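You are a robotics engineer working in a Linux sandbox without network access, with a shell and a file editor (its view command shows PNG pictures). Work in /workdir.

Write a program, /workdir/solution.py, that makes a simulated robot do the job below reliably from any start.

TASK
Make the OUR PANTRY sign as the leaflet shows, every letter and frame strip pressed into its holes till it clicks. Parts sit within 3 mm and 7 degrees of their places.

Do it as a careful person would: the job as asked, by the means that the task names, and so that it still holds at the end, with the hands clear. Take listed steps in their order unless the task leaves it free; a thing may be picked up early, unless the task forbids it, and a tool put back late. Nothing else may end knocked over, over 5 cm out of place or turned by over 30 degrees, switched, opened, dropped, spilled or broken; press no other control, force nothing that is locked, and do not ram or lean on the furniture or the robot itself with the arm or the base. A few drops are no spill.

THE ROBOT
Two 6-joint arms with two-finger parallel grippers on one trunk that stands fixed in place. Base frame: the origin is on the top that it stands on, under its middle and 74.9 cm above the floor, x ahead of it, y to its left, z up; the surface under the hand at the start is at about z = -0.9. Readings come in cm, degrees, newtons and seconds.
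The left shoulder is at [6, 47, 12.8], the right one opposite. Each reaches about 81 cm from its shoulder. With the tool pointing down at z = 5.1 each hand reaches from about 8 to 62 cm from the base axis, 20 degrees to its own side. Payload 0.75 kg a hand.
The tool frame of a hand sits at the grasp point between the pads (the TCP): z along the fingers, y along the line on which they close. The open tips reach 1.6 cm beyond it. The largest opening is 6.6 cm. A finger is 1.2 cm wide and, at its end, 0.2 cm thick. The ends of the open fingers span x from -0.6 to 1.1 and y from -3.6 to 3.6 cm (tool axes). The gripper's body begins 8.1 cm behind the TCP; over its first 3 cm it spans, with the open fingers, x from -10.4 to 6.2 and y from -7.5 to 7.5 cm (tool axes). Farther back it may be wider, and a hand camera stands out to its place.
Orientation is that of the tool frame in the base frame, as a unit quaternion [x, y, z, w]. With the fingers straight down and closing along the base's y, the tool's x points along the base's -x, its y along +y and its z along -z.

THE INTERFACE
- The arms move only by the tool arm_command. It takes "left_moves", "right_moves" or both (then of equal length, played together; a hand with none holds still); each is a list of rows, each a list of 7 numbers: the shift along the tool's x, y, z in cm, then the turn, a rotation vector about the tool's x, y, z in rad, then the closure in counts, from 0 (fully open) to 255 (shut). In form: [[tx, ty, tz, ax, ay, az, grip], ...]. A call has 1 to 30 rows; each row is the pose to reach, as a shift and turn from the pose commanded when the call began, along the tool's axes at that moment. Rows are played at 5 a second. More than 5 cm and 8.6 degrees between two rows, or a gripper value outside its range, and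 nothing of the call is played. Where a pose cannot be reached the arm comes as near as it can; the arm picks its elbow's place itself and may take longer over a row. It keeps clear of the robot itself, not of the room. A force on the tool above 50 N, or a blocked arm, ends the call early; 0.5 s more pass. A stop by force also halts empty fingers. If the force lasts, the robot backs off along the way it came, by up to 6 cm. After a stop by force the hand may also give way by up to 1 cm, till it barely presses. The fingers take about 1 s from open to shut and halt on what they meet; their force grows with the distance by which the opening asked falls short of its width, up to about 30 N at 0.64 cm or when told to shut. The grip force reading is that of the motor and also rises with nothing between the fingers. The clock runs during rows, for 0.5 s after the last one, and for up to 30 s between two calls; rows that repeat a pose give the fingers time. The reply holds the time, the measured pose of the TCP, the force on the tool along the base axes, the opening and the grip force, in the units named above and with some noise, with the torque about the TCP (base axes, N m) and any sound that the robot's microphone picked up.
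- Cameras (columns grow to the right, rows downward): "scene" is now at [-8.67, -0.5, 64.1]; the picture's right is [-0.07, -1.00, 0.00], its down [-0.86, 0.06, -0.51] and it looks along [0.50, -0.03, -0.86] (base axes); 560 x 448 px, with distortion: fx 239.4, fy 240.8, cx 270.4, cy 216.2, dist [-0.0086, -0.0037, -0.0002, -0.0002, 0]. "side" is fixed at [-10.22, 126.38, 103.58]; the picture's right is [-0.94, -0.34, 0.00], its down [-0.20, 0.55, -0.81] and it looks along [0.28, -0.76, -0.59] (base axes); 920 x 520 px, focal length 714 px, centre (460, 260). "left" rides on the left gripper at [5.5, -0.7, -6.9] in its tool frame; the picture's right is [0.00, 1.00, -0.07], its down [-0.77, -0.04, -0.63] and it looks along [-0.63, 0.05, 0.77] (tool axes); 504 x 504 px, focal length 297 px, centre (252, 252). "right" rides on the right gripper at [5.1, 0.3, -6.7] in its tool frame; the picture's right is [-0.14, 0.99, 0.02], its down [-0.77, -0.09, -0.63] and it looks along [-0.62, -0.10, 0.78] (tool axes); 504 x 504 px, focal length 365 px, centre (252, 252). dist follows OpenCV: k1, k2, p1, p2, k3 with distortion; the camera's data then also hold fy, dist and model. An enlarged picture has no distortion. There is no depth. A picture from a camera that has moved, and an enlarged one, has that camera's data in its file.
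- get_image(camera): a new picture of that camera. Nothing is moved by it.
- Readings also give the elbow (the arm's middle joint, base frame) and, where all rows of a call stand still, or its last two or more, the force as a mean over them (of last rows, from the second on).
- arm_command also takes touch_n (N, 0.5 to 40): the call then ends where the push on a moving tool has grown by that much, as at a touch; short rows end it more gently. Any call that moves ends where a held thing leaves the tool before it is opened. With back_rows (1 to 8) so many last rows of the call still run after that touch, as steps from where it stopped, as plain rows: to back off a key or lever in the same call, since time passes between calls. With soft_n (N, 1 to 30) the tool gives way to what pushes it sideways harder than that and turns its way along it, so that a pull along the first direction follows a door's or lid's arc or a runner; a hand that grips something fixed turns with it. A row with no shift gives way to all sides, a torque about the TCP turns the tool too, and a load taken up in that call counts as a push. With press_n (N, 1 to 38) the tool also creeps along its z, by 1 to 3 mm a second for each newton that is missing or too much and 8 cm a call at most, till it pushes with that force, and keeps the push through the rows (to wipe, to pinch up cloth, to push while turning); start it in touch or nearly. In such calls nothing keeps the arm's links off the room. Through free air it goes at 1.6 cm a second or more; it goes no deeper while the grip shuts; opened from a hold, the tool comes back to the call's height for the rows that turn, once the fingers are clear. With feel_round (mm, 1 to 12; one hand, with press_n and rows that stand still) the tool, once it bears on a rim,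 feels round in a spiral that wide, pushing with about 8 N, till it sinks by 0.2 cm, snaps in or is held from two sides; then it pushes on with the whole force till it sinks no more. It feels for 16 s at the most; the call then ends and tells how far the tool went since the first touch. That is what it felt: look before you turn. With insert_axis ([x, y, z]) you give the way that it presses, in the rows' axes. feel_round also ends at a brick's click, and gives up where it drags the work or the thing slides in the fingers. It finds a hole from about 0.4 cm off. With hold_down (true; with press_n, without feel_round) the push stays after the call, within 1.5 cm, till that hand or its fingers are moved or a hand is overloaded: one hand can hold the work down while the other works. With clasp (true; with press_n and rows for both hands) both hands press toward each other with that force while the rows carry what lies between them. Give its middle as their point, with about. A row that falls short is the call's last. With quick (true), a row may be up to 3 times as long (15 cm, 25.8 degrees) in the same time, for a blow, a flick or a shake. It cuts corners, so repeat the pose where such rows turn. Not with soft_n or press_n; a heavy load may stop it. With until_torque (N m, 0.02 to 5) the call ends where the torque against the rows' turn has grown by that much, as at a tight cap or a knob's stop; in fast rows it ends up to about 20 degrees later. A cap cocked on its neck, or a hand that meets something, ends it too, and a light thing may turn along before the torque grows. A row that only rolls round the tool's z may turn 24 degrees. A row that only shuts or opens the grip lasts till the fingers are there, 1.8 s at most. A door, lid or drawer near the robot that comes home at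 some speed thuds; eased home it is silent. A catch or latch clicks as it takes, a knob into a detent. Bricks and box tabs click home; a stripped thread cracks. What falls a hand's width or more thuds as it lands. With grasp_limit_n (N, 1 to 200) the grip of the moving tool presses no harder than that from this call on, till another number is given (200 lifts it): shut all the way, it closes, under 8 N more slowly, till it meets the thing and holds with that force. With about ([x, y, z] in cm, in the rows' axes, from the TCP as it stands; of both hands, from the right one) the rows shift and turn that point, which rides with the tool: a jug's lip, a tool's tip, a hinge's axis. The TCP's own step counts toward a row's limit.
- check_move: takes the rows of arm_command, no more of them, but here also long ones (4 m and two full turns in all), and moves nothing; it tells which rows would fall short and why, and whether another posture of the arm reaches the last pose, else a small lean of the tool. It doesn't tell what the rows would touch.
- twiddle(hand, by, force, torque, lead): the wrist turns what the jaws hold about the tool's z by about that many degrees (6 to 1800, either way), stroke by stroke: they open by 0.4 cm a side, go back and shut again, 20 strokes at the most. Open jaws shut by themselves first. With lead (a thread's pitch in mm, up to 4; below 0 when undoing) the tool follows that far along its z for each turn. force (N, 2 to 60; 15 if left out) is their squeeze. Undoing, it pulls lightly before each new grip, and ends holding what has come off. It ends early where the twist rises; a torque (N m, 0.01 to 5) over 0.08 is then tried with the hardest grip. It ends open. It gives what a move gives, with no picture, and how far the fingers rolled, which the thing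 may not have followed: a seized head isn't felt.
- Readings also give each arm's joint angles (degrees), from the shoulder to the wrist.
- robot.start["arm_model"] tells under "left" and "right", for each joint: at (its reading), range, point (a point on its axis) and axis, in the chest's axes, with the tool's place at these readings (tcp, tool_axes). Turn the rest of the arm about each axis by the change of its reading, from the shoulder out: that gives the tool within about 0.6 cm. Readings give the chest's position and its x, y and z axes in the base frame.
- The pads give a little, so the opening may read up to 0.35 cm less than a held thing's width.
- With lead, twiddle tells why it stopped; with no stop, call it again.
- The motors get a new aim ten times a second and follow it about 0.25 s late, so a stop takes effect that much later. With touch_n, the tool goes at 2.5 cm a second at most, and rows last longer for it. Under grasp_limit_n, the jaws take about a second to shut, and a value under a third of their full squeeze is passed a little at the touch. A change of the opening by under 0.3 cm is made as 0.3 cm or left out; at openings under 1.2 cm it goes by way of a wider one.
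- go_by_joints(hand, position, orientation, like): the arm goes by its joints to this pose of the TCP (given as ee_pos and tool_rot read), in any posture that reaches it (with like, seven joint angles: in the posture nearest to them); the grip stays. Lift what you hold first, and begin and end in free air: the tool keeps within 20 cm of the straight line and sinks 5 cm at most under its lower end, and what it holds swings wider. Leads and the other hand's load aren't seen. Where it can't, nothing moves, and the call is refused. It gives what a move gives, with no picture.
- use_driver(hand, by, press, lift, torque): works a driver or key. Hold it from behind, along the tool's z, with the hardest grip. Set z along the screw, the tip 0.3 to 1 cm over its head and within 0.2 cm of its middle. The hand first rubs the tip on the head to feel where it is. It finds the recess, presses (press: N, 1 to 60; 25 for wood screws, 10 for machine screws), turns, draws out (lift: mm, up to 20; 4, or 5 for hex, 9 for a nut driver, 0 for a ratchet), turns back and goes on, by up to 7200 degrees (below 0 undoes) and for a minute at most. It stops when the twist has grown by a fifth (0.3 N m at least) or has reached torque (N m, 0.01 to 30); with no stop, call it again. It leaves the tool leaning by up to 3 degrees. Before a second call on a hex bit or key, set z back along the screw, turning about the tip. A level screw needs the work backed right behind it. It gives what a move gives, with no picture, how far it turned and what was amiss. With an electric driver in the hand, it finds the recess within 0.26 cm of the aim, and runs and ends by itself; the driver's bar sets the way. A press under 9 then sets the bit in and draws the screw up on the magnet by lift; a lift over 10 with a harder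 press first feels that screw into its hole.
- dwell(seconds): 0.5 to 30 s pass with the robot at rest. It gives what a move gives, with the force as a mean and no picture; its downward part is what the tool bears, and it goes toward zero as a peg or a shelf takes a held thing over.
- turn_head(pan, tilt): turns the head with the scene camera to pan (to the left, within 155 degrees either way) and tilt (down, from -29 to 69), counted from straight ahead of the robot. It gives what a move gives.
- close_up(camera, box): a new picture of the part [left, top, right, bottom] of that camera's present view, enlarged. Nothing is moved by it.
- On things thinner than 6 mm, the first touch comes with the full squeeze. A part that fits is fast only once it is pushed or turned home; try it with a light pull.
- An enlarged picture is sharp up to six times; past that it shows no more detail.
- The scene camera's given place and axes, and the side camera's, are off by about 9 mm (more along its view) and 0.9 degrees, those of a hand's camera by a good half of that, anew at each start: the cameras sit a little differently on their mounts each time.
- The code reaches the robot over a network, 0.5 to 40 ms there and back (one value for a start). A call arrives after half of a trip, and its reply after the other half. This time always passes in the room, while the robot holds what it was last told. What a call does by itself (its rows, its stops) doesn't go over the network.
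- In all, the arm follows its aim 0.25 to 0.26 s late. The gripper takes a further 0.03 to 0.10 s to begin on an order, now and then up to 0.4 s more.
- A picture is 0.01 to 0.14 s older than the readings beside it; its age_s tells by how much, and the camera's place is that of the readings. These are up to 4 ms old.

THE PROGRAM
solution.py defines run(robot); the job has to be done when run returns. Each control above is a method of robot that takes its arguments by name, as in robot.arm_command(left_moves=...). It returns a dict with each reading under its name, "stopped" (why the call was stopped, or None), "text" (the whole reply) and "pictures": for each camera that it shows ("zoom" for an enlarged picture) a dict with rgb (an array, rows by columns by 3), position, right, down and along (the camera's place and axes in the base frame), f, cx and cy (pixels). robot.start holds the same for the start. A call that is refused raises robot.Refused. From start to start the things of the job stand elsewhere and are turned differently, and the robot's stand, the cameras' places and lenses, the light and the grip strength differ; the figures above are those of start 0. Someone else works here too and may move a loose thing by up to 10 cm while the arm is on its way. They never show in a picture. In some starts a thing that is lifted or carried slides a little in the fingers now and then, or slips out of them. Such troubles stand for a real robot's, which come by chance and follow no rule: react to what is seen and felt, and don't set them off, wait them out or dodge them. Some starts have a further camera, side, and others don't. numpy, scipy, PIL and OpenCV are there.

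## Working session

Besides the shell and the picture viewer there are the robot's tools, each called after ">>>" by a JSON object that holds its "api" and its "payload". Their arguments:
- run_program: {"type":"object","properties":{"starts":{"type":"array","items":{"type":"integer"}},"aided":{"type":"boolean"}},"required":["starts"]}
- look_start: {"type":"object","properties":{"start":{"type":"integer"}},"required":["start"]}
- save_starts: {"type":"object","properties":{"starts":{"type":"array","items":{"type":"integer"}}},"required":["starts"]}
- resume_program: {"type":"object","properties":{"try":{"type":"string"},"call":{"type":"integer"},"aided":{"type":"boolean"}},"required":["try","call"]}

Start 0 reads:
t: 0.0
left_ee_pos: [30.52, 17.72, 23.87]
left_tool_rot: [0.002, 1.0, 0.005, -0.005]
left_force: [0.1, 0.1, -0.2]
left_moment: [-0.04, 0.01, -0.01]
left_finger_gap: 6.61
left_finger_force: 0.0
left_joint angles: [50.0, 5.0, 0.0, 81.8, 0.1, 94.1, 49.8]
left_elbow: [11.49, 40.5, 42.21]
right_ee_pos: [33.83, -9.53, 20.19]
right_tool_rot: [-0.002, 1.0, -0.006, -0.005]
right_force: [-1.0, -0.9, 0.2]
right_moment: [-0.01, 0.04, 0.0]
right_finger_gap: 6.61
right_finger_force: 0.1
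right_joint angles: [53.4, 22.6, 0.0, 63.6, 0.1, 94.7, 53.2]
right_elbow: [16.19, -33.3, 38.21]
chest position: [-0.01, -0.01, 12.78]
chest axes: [[1.0, 0.0, 0.0], [0.0, 1.0, 0.0], [0.0, 0.0, 1.0]]
head pan, tilt: [-3.9, 59.7]
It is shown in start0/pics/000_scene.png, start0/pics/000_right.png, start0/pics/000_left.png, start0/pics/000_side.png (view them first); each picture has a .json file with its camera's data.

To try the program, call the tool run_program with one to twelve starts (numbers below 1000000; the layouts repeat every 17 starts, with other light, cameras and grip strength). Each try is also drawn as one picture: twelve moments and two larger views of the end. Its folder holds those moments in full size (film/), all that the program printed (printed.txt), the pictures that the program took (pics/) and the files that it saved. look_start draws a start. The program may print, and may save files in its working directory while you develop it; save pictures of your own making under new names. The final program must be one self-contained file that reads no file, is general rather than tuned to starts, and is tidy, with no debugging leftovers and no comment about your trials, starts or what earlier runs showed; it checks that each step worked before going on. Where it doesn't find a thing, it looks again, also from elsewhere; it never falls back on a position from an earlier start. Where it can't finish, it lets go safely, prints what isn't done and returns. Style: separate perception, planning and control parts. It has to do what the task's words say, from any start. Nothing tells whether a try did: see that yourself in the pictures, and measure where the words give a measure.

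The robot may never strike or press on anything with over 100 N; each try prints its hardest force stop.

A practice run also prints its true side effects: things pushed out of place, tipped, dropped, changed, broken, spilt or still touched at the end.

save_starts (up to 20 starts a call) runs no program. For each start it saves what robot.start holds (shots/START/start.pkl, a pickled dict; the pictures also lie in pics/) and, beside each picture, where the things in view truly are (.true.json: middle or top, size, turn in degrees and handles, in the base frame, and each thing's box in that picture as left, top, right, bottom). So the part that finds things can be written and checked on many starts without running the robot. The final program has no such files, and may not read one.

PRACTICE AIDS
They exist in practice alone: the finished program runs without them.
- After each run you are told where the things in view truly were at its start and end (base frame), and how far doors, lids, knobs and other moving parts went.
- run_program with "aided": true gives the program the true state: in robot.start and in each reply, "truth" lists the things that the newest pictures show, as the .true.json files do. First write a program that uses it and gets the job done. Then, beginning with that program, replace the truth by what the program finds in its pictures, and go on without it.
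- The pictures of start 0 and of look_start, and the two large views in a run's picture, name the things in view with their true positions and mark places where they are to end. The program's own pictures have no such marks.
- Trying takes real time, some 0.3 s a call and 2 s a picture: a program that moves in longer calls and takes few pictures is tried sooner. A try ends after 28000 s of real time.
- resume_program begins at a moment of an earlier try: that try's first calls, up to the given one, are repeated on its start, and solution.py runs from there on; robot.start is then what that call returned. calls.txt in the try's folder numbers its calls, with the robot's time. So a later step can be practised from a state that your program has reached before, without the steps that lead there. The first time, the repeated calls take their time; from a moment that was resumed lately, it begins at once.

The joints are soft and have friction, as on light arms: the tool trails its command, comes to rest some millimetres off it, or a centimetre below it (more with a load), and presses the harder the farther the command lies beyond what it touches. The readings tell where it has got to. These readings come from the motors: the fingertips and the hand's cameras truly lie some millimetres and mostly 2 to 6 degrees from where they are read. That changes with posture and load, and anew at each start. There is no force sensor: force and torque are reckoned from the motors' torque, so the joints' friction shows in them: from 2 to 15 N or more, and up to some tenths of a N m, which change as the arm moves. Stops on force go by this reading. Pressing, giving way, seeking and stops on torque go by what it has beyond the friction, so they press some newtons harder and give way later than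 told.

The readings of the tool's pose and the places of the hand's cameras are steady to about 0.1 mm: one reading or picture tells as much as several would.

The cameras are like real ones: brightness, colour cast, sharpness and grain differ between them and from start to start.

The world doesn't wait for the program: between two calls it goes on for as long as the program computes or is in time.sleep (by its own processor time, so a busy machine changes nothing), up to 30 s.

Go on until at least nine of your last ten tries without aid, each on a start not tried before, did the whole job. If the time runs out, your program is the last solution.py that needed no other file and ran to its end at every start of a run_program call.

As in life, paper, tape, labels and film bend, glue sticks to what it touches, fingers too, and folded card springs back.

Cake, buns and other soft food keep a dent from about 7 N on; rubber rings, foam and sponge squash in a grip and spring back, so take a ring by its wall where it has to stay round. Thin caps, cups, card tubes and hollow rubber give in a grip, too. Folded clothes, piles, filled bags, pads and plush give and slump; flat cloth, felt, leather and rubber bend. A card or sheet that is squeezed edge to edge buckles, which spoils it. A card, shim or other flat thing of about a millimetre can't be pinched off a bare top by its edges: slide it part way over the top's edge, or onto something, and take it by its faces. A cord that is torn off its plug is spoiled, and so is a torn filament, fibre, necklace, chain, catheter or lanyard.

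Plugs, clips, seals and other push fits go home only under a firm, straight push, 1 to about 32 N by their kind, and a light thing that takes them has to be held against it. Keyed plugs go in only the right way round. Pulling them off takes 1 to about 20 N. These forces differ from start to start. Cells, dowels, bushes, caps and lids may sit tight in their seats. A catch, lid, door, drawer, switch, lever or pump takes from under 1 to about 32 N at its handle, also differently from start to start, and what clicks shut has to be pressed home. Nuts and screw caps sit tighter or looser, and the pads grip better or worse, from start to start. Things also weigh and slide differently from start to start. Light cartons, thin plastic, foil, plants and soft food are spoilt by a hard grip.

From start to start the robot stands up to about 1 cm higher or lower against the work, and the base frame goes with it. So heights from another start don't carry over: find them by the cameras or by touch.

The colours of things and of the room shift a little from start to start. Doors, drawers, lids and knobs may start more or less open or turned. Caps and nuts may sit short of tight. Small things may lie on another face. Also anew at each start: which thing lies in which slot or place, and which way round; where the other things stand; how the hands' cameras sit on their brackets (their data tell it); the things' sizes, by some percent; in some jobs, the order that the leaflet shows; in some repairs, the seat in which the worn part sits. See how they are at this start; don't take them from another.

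```bash
cd /workdir; ls -laR . | head -50; for f in start0/pics/*.json; do echo $f; cat $f; echo; done; nproc; free -g; python3 -V
```

```text
.:
total 16
drwxr-xr-x  4 agent agent 4096 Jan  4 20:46 .
drwxr-xr-x 22 root  root  4096 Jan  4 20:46 ..
drwxr-xr-x  2 agent agent 4096 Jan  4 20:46 pics
drwxr-xr-x  3 agent agent 4096 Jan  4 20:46 start0

./pics:
total 8
drwxr-xr-x 2 agent agent 4096 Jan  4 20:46 .
drwxr-xr-x 4 agent agent 4096 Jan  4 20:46 ..

./start0:
total 12
drwxr-xr-x 3 agent agent 4096 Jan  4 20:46 .
drwxr-xr-x 4 agent agent 4096 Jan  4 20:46 ..
drwxr-xr-x 2 agent agent 4096 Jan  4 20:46 pics

./start0/pics:
total 1800
drwxr-xr-x 2 agent agent   4096 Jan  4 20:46 .
drwxr-xr-x 3 agent agent   4096 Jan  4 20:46 ..
-rw-r--r-- 1 agent agent    193 Jan  1  1970 000_left.json
-rw-r--r-- 1 agent agent 376279 Jan  1  1970 000_left.png
-rw-r--r-- 1 agent agent    196 Jan  1  1970 000_right.json
-rw-r--r-- 1 agent agent 328108 Jan  1  1970 000_right.png
-rw-r--r-- 1 agent agent    274 Jan  1  1970 000_scene.json
-rw-r--r-- 1 agent agent 352583 Jan  1  1970 000_scene.png
-rw-r--r-- 1 agent agent    198 Jan  1  1970 000_side.json
-rw-r--r-- 1 agent agent 753090 Jan  1  1970 000_side.png
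start0/pics/000_left.json
{"position": [25.05, 16.94, 30.84], "right": [0.0022, 0.9971, 0.077], "down": [0.7797, -0.0499, 0.6241], "along": [0.6261, 0.0587, -0.7775], "f": 297.3, "cx": 252.0, "cy": 252.0, "age_s": 0.04}
start0/pics/000_right.json
{"position": [28.79, -9.22, 26.95], "right": [0.1354, 0.9901, -0.0356], "down": [0.7793, -0.0842, 0.6209], "along": [0.6118, -0.1118, -0.783], "f": 364.6, "cx": 252.0, "cy": 252.0, "age_s": 0.034}
start0/pics/000_scene.json
{"position": [-8.67, -0.5, 64.1], "right": [-0.0675, -0.9977, 0.0], "down": [-0.8612, 0.0582, -0.505], "along": [0.5038, -0.0341, -0.8631], "f": 239.4, "cx": 270.4, "cy": 216.2, "fy": 240.8, "dist": [-0.0086, -0.0037, -0.0002, -0.0002, 0], "model": "radial", "age_s": 0.028}
start0/pics/000_side.json
{"position": [-10.22, 126.38, 103.58], "right": [-0.9395, -0.3426, 0.0], "down": [-0.202, 0.5541, -0.8075], "along": [0.2766, -0.7587, -0.5898], "f": 714.3, "cx": 460.0, "cy": 260.0, "age_s": 0.104}
2
               total        used        free      shared  buff/cache   available
Mem:               3           0           3           0           0           3
Swap:              0           0           0
Python 3.13.15
```

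View /workdir/start0/pics/000_scene.png

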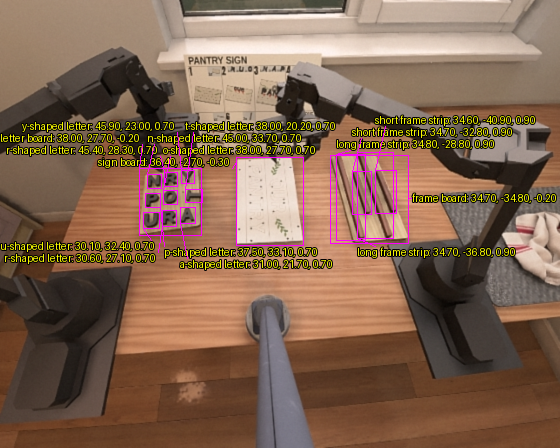

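View /workdir/start0/pics/000_right.png

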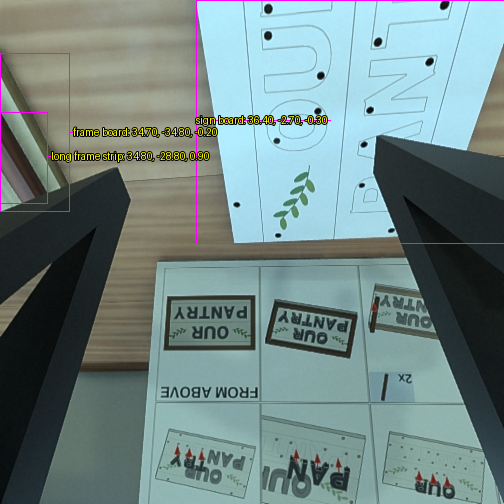

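View /workdir/start0/pics/000_left.png

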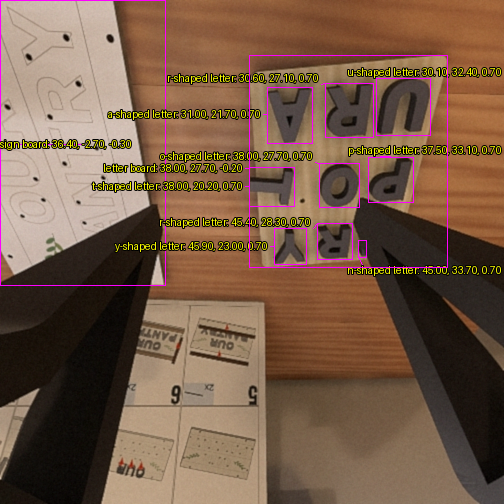

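View /workdir/start0/pics/000_side.png

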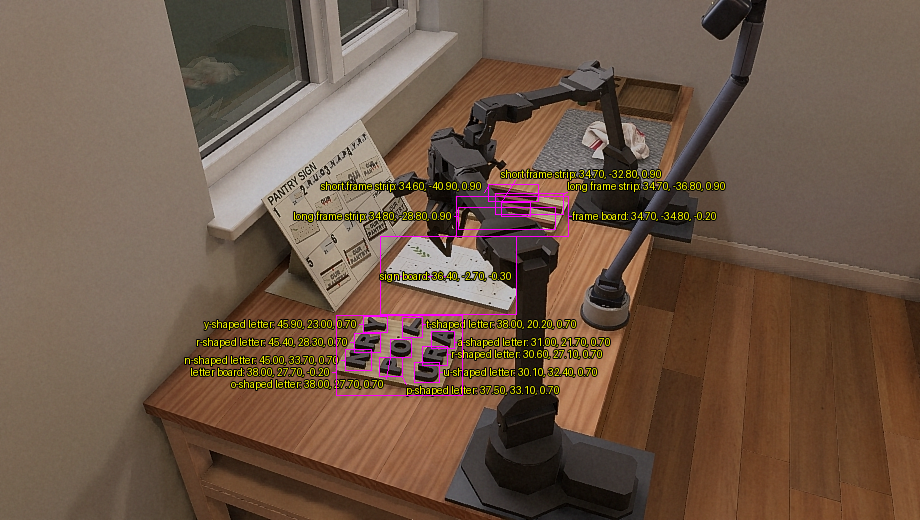

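>>> {"api": "save_starts", "payload": {"starts": [0,1,2,3,4,5,6,7,8,9,10,11,12,13,14,15,16,17,18,19]}}

```text
shots/0: start.pkl, pics/000_scene.true.json, pics/000_right.true.json, pics/000_left.true.json, pics/000_side.true.json
shots/1: start.pkl, pics/000_scene.true.json, pics/000_right.true.json, pics/000_left.true.json, pics/000_side.true.json
shots/2: start.pkl, pics/000_scene.true.json, pics/000_right.true.json, pics/000_left.true.json, pics/000_side.true.json
shots/3: start.pkl, pics/000_scene.true.json, pics/000_right.true.json, pics/000_left.true.json, pics/000_side.true.json
shots/4: start.pkl, pics/000_scene.true.json, pics/000_right.true.json, pics/000_left.true.json, pics/000_side.true.json
shots/5: start.pkl, pics/000_scene.true.json, pics/000_right.true.json, pics/000_left.true.json, pics/000_side.true.json
shots/6: start.pkl, pics/000_scene.true.json, pics/000_right.true.json, pics/000_left.true.json, pics/000_side.true.json
shots/7: start.pkl, pics/000_scene.true.json, pics/000_right.true.json, pics/000_left.true.json, pics/000_side.true.json
shots/8: start.pkl, pics/000_scene.true.json, pics/000_right.true.json, pics/000_left.true.json, pics/000_side.true.json
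shots/9: start.pkl, pics/000_scene.true.json, pics/000_right.true.json, pics/000_left.true.json, pics/000_side.true.json
shots/10: start.pkl, pics/000_scene.true.json, pics/000_right.true.json, pics/000_left.true.json, pics/000_side.true.json
shots/11: start.pkl, pics/000_scene.true.json, pics/000_right.true.json, pics/000_left.true.json, pics/000_side.true.json
shots/12: start.pkl, pics/000_scene.true.json, pics/000_right.true.json, pics/000_left.true.json, pics/000_side.true.json
shots/13: start.pkl, pics/000_scene.true.json, pics/000_right.true.json, pics/000_left.true.json, pics/000_side.true.json
shots/14: start.pkl, pics/000_scene.true.json, pics/000_right.true.json, pics/000_left.true.json, pics/000_side.true.json
shots/15: start.pkl, pics/000_scene.true.json, pics/000_right.true.json, pics/000_left.true.json, pics/000_side.true.json
shots/16: start.pkl, pics/000_scene.true.json, pics/000_right.true.json, pics/000_left.true.json, pics/000_side.true.json
shots/17: start.pkl, pics/000_scene.true.json, pics/000_right.true.json, pics/000_left.true.json, pics/000_side.true.json
shots/18: start.pkl, pics/000_scene.true.json, pics/000_right.true.json, pics/000_left.true.json, pics/000_side.true.json
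shots/19: start.pkl, pics/000_scene.true.json, pics/000_right.true.json, pics/000_left.true.json, pics/000_side.true.json
```

```bash
cd /workdir; ls shots/0/pics; cat shots/0/pics/000_scene.true.json; python3 -c "
import pickle
d=pickle.load(open('shots/0/start.pkl','rb'))
for k,v in d.items():
    if k=='pictures':
        for c,p in v.items(): print(c,{kk:(vv.shape if kk=='rgb' else vv) for kk,vv in p.items()})
    else: print(k,repr(v))
"
```

```text
000_left.json
000_left.png
000_left.true.json
000_right.json
000_right.png
000_right.true.json
000_scene.json
000_scene.png
000_scene.true.json
000_side.json
000_side.png
000_side.true.json
{"time_s": 0.0, "things": [{"name": "sign board", "centre": [36.4, -2.7, -0.3], "size": [32.1, 19.1, 1.2], "yaw": 178.0, "tilt": 0, "foot_top_z": [-0.9, 0.4], "box": [236, 157, 303, 245]}, {"name": "o-shaped letter", "centre": [38.0, 27.7, 0.7], "size": [3.9, 4.4, 2.1], "yaw": 95.0, "tilt": 0, "foot_top_z": [-0.3, 1.8], "box": [163, 190, 177, 204]}, {"name": "u-shaped letter", "centre": [30.1, 32.4, 0.7], "size": [3.9, 4.5, 2.1], "yaw": -85.0, "tilt": 0, "foot_top_z": [-0.3, 1.8], "box": [143, 212, 159, 228]}, {"name": "r-shaped letter", "centre": [45.4, 28.3, 0.7], "size": [3.9, 4.5, 2.1], "yaw": -85.0, "tilt": 0, "foot_top_z": [-0.3, 1.8], "box": [164, 172, 177, 186]}, {"name": "p-shaped letter", "centre": [37.5, 33.1, 0.7], "size": [3.7, 4.4, 2.1], "yaw": -84.0, "tilt": 0, "foot_top_z": [-0.3, 1.8], "box": [145, 193, 160, 207]}, {"name": "a-shaped letter", "centre": [31.0, 21.7, 0.7], "size": [3.9, 4.5, 2.1], "yaw": -85.0, "tilt": 0, "foot_top_z": [-0.3, 1.8], "box": [180, 207, 195, 223]}, {"name": "n-shaped letter", "centre": [45.0, 33.7, 0.7], "size": [3.7, 4.5, 2.1], "yaw": 95.0, "tilt": 0, "foot_top_z": [-0.3, 1.8], "box": [147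, 174, 161, 188]}, {"name": "t-shaped letter", "centre": [38.0, 20.2, 0.7], "size": [3.9, 4.5, 2.1], "yaw": -4.0, "tilt": 0, "foot_top_z": [-0.3, 1.8], "box": [185, 189, 202, 202]}, {"name": "r-shaped letter", "centre": [30.6, 27.1, 0.7], "size": [3.9, 4.5, 2.1], "yaw": -85.0, "tilt": 0, "foot_top_z": [-0.3, 1.8], "box": [162, 210, 176, 226]}, {"name": "y-shaped letter", "centre": [45.9, 23.0, 0.7], "size": [3.9, 4.5, 2.1], "yaw": -85.0, "tilt": 0, "foot_top_z": [-0.3, 1.8], "box": [181, 170, 194, 183]}, {"name": "long frame strip", "centre": [34.8, -28.8, 0.9], "size": [32.1, 1.5, 2.5], "yaw": 179.0, "tilt": 0, "foot_top_z": [-0.3, 2.2], "box": [336, 154, 365, 240]}, {"name": "long frame strip", "centre": [34.7, -36.8, 0.9], "size": [32.1, 1.5, 2.5], "yaw": 179.0, "tilt": 0, "foot_top_z": [-0.3, 2.2], "box": [357, 152, 393, 238]}, {"name": "short frame strip", "centre": [34.7, -32.8, 0.9], "size": [1.5, 15.9, 2.5], "yaw": 89.0, "tilt": 0, "foot_top_z": [-0.3, 2.2], "box": [352, 171, 371, 214]}, {"name": "short frame strip", "centre": [34.6, -40.9, 0.9], "size": [1.5, 15.9, 2.5], "yaw": -90.0, "tilt": 0, "foot_top_z": [-0.3, 2.2], "box": [375, 170, 396, 213]}, {"name": "letter board", "centre": [38.0, 27.7, -0.2], "size": [17.7, 22.4, 1.3], "yaw": -85.0, "tilt": 0, "foot_top_z": [-0.9, 0.5], "box": [139, 168, 201, 235]}, {"name": "frame board", "centre": [34.7, -34.8, -0.2], "size": [16.2, 33.0, 1.3], "yaw": -91.0, "tilt": 0, "foot_top_z": [-0.9, 0.5], "box": [330, 155, 408, 243]}]}stopped None
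text 't: 0.0\nleft_ee_pos: [30.52, 17.72, 23.87]\nleft_tool_rot: [0.002, 1.0, 0.005, -0.005]\nleft_force: [0.1, 0.1, -0.2]\nleft_moment: [-0.04, 0.01, -0.01]\nleft_finger_gap: 6.61\nleft_finger_force: 0.0\nleft_joint angles: [50.0, 5.0, 0.0, 81.8, 0.1, 94.1, 49.8]\nleft_elbow: [11.49, 40.5, 42.21]\nright_ee_pos: [33.83, -9.53, 20.19]\nright_tool_rot: [-0.002, 1.0, -0.006, -0.005]\nright_force: [-1.0, -0.9, 0.2]\nright_moment: [-0.01, 0.04, 0.0]\nright_finger_gap: 6.61\nright_finger_force: 0.1\nright_joint angles: [53.4, 22.6, 0.0, 63.6, 0.1, 94.7, 53.2]\nright_elbow: [16.19, -33.3, 38.21]\nchest position: [-0.01, -0.01, 12.78]\nchest axes: [[1.0, 0.0, 0.0], [0.0, 1.0, 0.0], [0.0, 0.0, 1.0]]\nhead pan, tilt: [-3.9, 59.7]'
t 0.0
left_ee_pos [30.52, 17.72, 23.87]
left_tool_rot [0.002, 1.0, 0.005, -0.005]
left_force [0.1, 0.1, -0.2]
left_moment [-0.04, 0.01, -0.01]
left_finger_gap 6.61
left_finger_force 0.0
left_joint angles [50.0, 5.0, 0.0, 81.8, 0.1, 94.1, 49.8]
left_elbow [11.49, 40.5, 42.21]
right_ee_pos [33.83, -9.53, 20.19]
right_tool_rot [-0.002, 1.0, -0.006, -0.005]
right_force [-1.0, -0.9, 0.2]
right_moment [-0.01, 0.04, 0.0]
right_finger_gap 6.61
right_finger_force 0.1
right_joint angles [53.4, 22.6, 0.0, 63.6, 0.1, 94.7, 53.2]
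right_elbow [16.19, -33.3, 38.21]
chest position [-0.01, -0.01, 12.78]
chest axes [[1.0, 0.0, 0.0], [0.0, 1.0, 0.0], [0.0, 0.0, 1.0]]
head pan, tilt [-3.9, 59.7]
scene {'position': array([-8.67, -0.5 , 64.1 ]), 'right': array([-0.0675, -0.9977,  0.    ]), 'down': array([-0.8612,  0.0582, -0.505 ]), 'along': array([ 0.5038, -0.0341, -0.8631]), 'f': 239.4, 'cx': 270.4, 'cy': 216.2, 'fy': 240.8, 'dist': array([-0.0086, -0.0037, -0.0002, -0.0002,  0.    ]), 'model': 'radial', 'age_s': 0.028, 'rgb': (448, 560, 3)}
right {'position': array([28.79, -9.22, 26.95]), 'right': array([ 0.1354,  0.9901, -0.0356]), 'down': array([ 0.7793, -0.0842,  0.6209]), 'along': array([ 0.6118, -0.1118, -0.783 ]), 'f': 364.6, 'cx': 252.0, 'cy': 252.0, 'age_s': 0.034, 'rgb': (504, 504, 3)}
left {'position': array([25.05, 16.94, 30.84]), 'right': array([0.0022, 0.9971, 0.077 ]), 'down': array([ 0.7797, -0.0499,  0.6241]), 'along': array([ 0.6261,  0.0587, -0.7775]), 'f': 297.3, 'cx': 252.0, 'cy': 252.0, 'age_s': 0.04, 'rgb': (504, 504, 3)}
side {'position': array([-10.22, 126.38, 103.58]), 'right': array([-0.9395, -0.3426,  0.    ]), 'down': array([-0.202 ,  0.5541, -0.8075]), 'along': array([ 0.2766, -0.7587, -0.5898]), 'f': 714.3, 'cx': 460.0, 'cy': 260.0, 'age_s': 0.104, 'rgb': (520, 920, 3)}
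arm_model {'left': {'at': [50.01, 4.96, 0.0, 81.83, 0.09, 94.08, 49.76], 'range': [[-175.0, 175.0], [-104.0, 70.0], [0.0, 0.0], [2.0, 178.0], [-175.0, 175.0], [-105.0, 126.0], [-175.0, 175.0]], 'point': [[6.0, 47.0, -4.8], [6.0, 47.0, 0.0], [6.0, 47.0, 0.0], [11.48, 40.47, 29.38], [24.32, 25.17, 30.49], [30.73, 17.52, 31.05], [30.62, 17.63, 20.58]], 'axis': [[0.0, 0.0, -1.0], [0.7661, 0.6427, 0.0], [0.0, 0.0, 0.0], [0.7661, 0.6427, 0.0], [-0.6417, 0.7649, -0.0559], [0.7662, 0.6426, -0.0015], [0.0109, -0.0107, 0.9999]], 'slides': [False, False, False, False, False, False, False], 'tcp': [30.52, 17.73, 11.08], 'tool_axes': [[-0.9999, 0.0035, 0.0102], [0.0036, 0.9999, 0.0106], [-0.0101, 0.0107, -0.9999]]}, 'right': {'at': [53.36, 22.63, 0.0, 63.62, 0.12, 94.72, 53.17], 'range': [[-175.0, 175.0], [-104.0, 70.0], [0.0, 0.0], [2.0, 178.0], [-175.0, 175.0], [-105.0, 126.0], [-175.0, 175.0]], 'point': [[6.0, -47.0, -4.8], [6.0, -47.0, 0.0], [6.0, -47.0, 0.0], [16.17, -33.33, 25.4], [28.08, -17.31, 26.71], [34.03, -9.31, 27.37], [33.91, -9.44, 16.9]], 'axis': [[0.0, 0.0, 1.0], [-0.8024, 0.5967, 0.0], [0.0, 0.0, 0.0], [-0.8024, 0.5967, 0.0], [0.5954, 0.8007, 0.0655], [-0.8025, 0.5966, 0.002], [-0.0117, -0.0123, -0.9999]], 'slides': [False, False, False, False, False, False, False], 'tcp': [33.8, -9.55, 7.4], 'tool_axes': [[-0.9999, -0.0028, 0.0109], [-0.0029, 0.9999, -0.0123], [-0.0109, -0.0123, -0.9999]]}}
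```

```bash
cd /workdir; mkdir -p dev; python3 -c "
import pickle,numpy as np,cv2
ims=[pickle.load(open(f'shots/{i}/start.pkl','rb'))['pictures']['scene']['rgb'] for i in range(18)]
print([i.shape for i in ims])
for k in range(2):
    rows=[np.hstack(ims[k*9+r*3:k*9+r*3+3]) for r in range(3)]
    cv2.imwrite(f'dev/scenes{k}.png',np.vstack(rows)[:,:,::-1])
"
```

```text
[(448, 560, 3), (448, 560, 3), (448, 560, 3), (448, 560, 3), (448, 560, 3), (448, 560, 3), (448, 560, 3), (448, 560, 3), (448, 560, 3), (448, 560, 3), (448, 560, 3), (448, 560, 3), (448, 560, 3), (448, 560, 3), (448, 560, 3), (448, 560, 3), (448, 560, 3), (448, 560, 3)]
```

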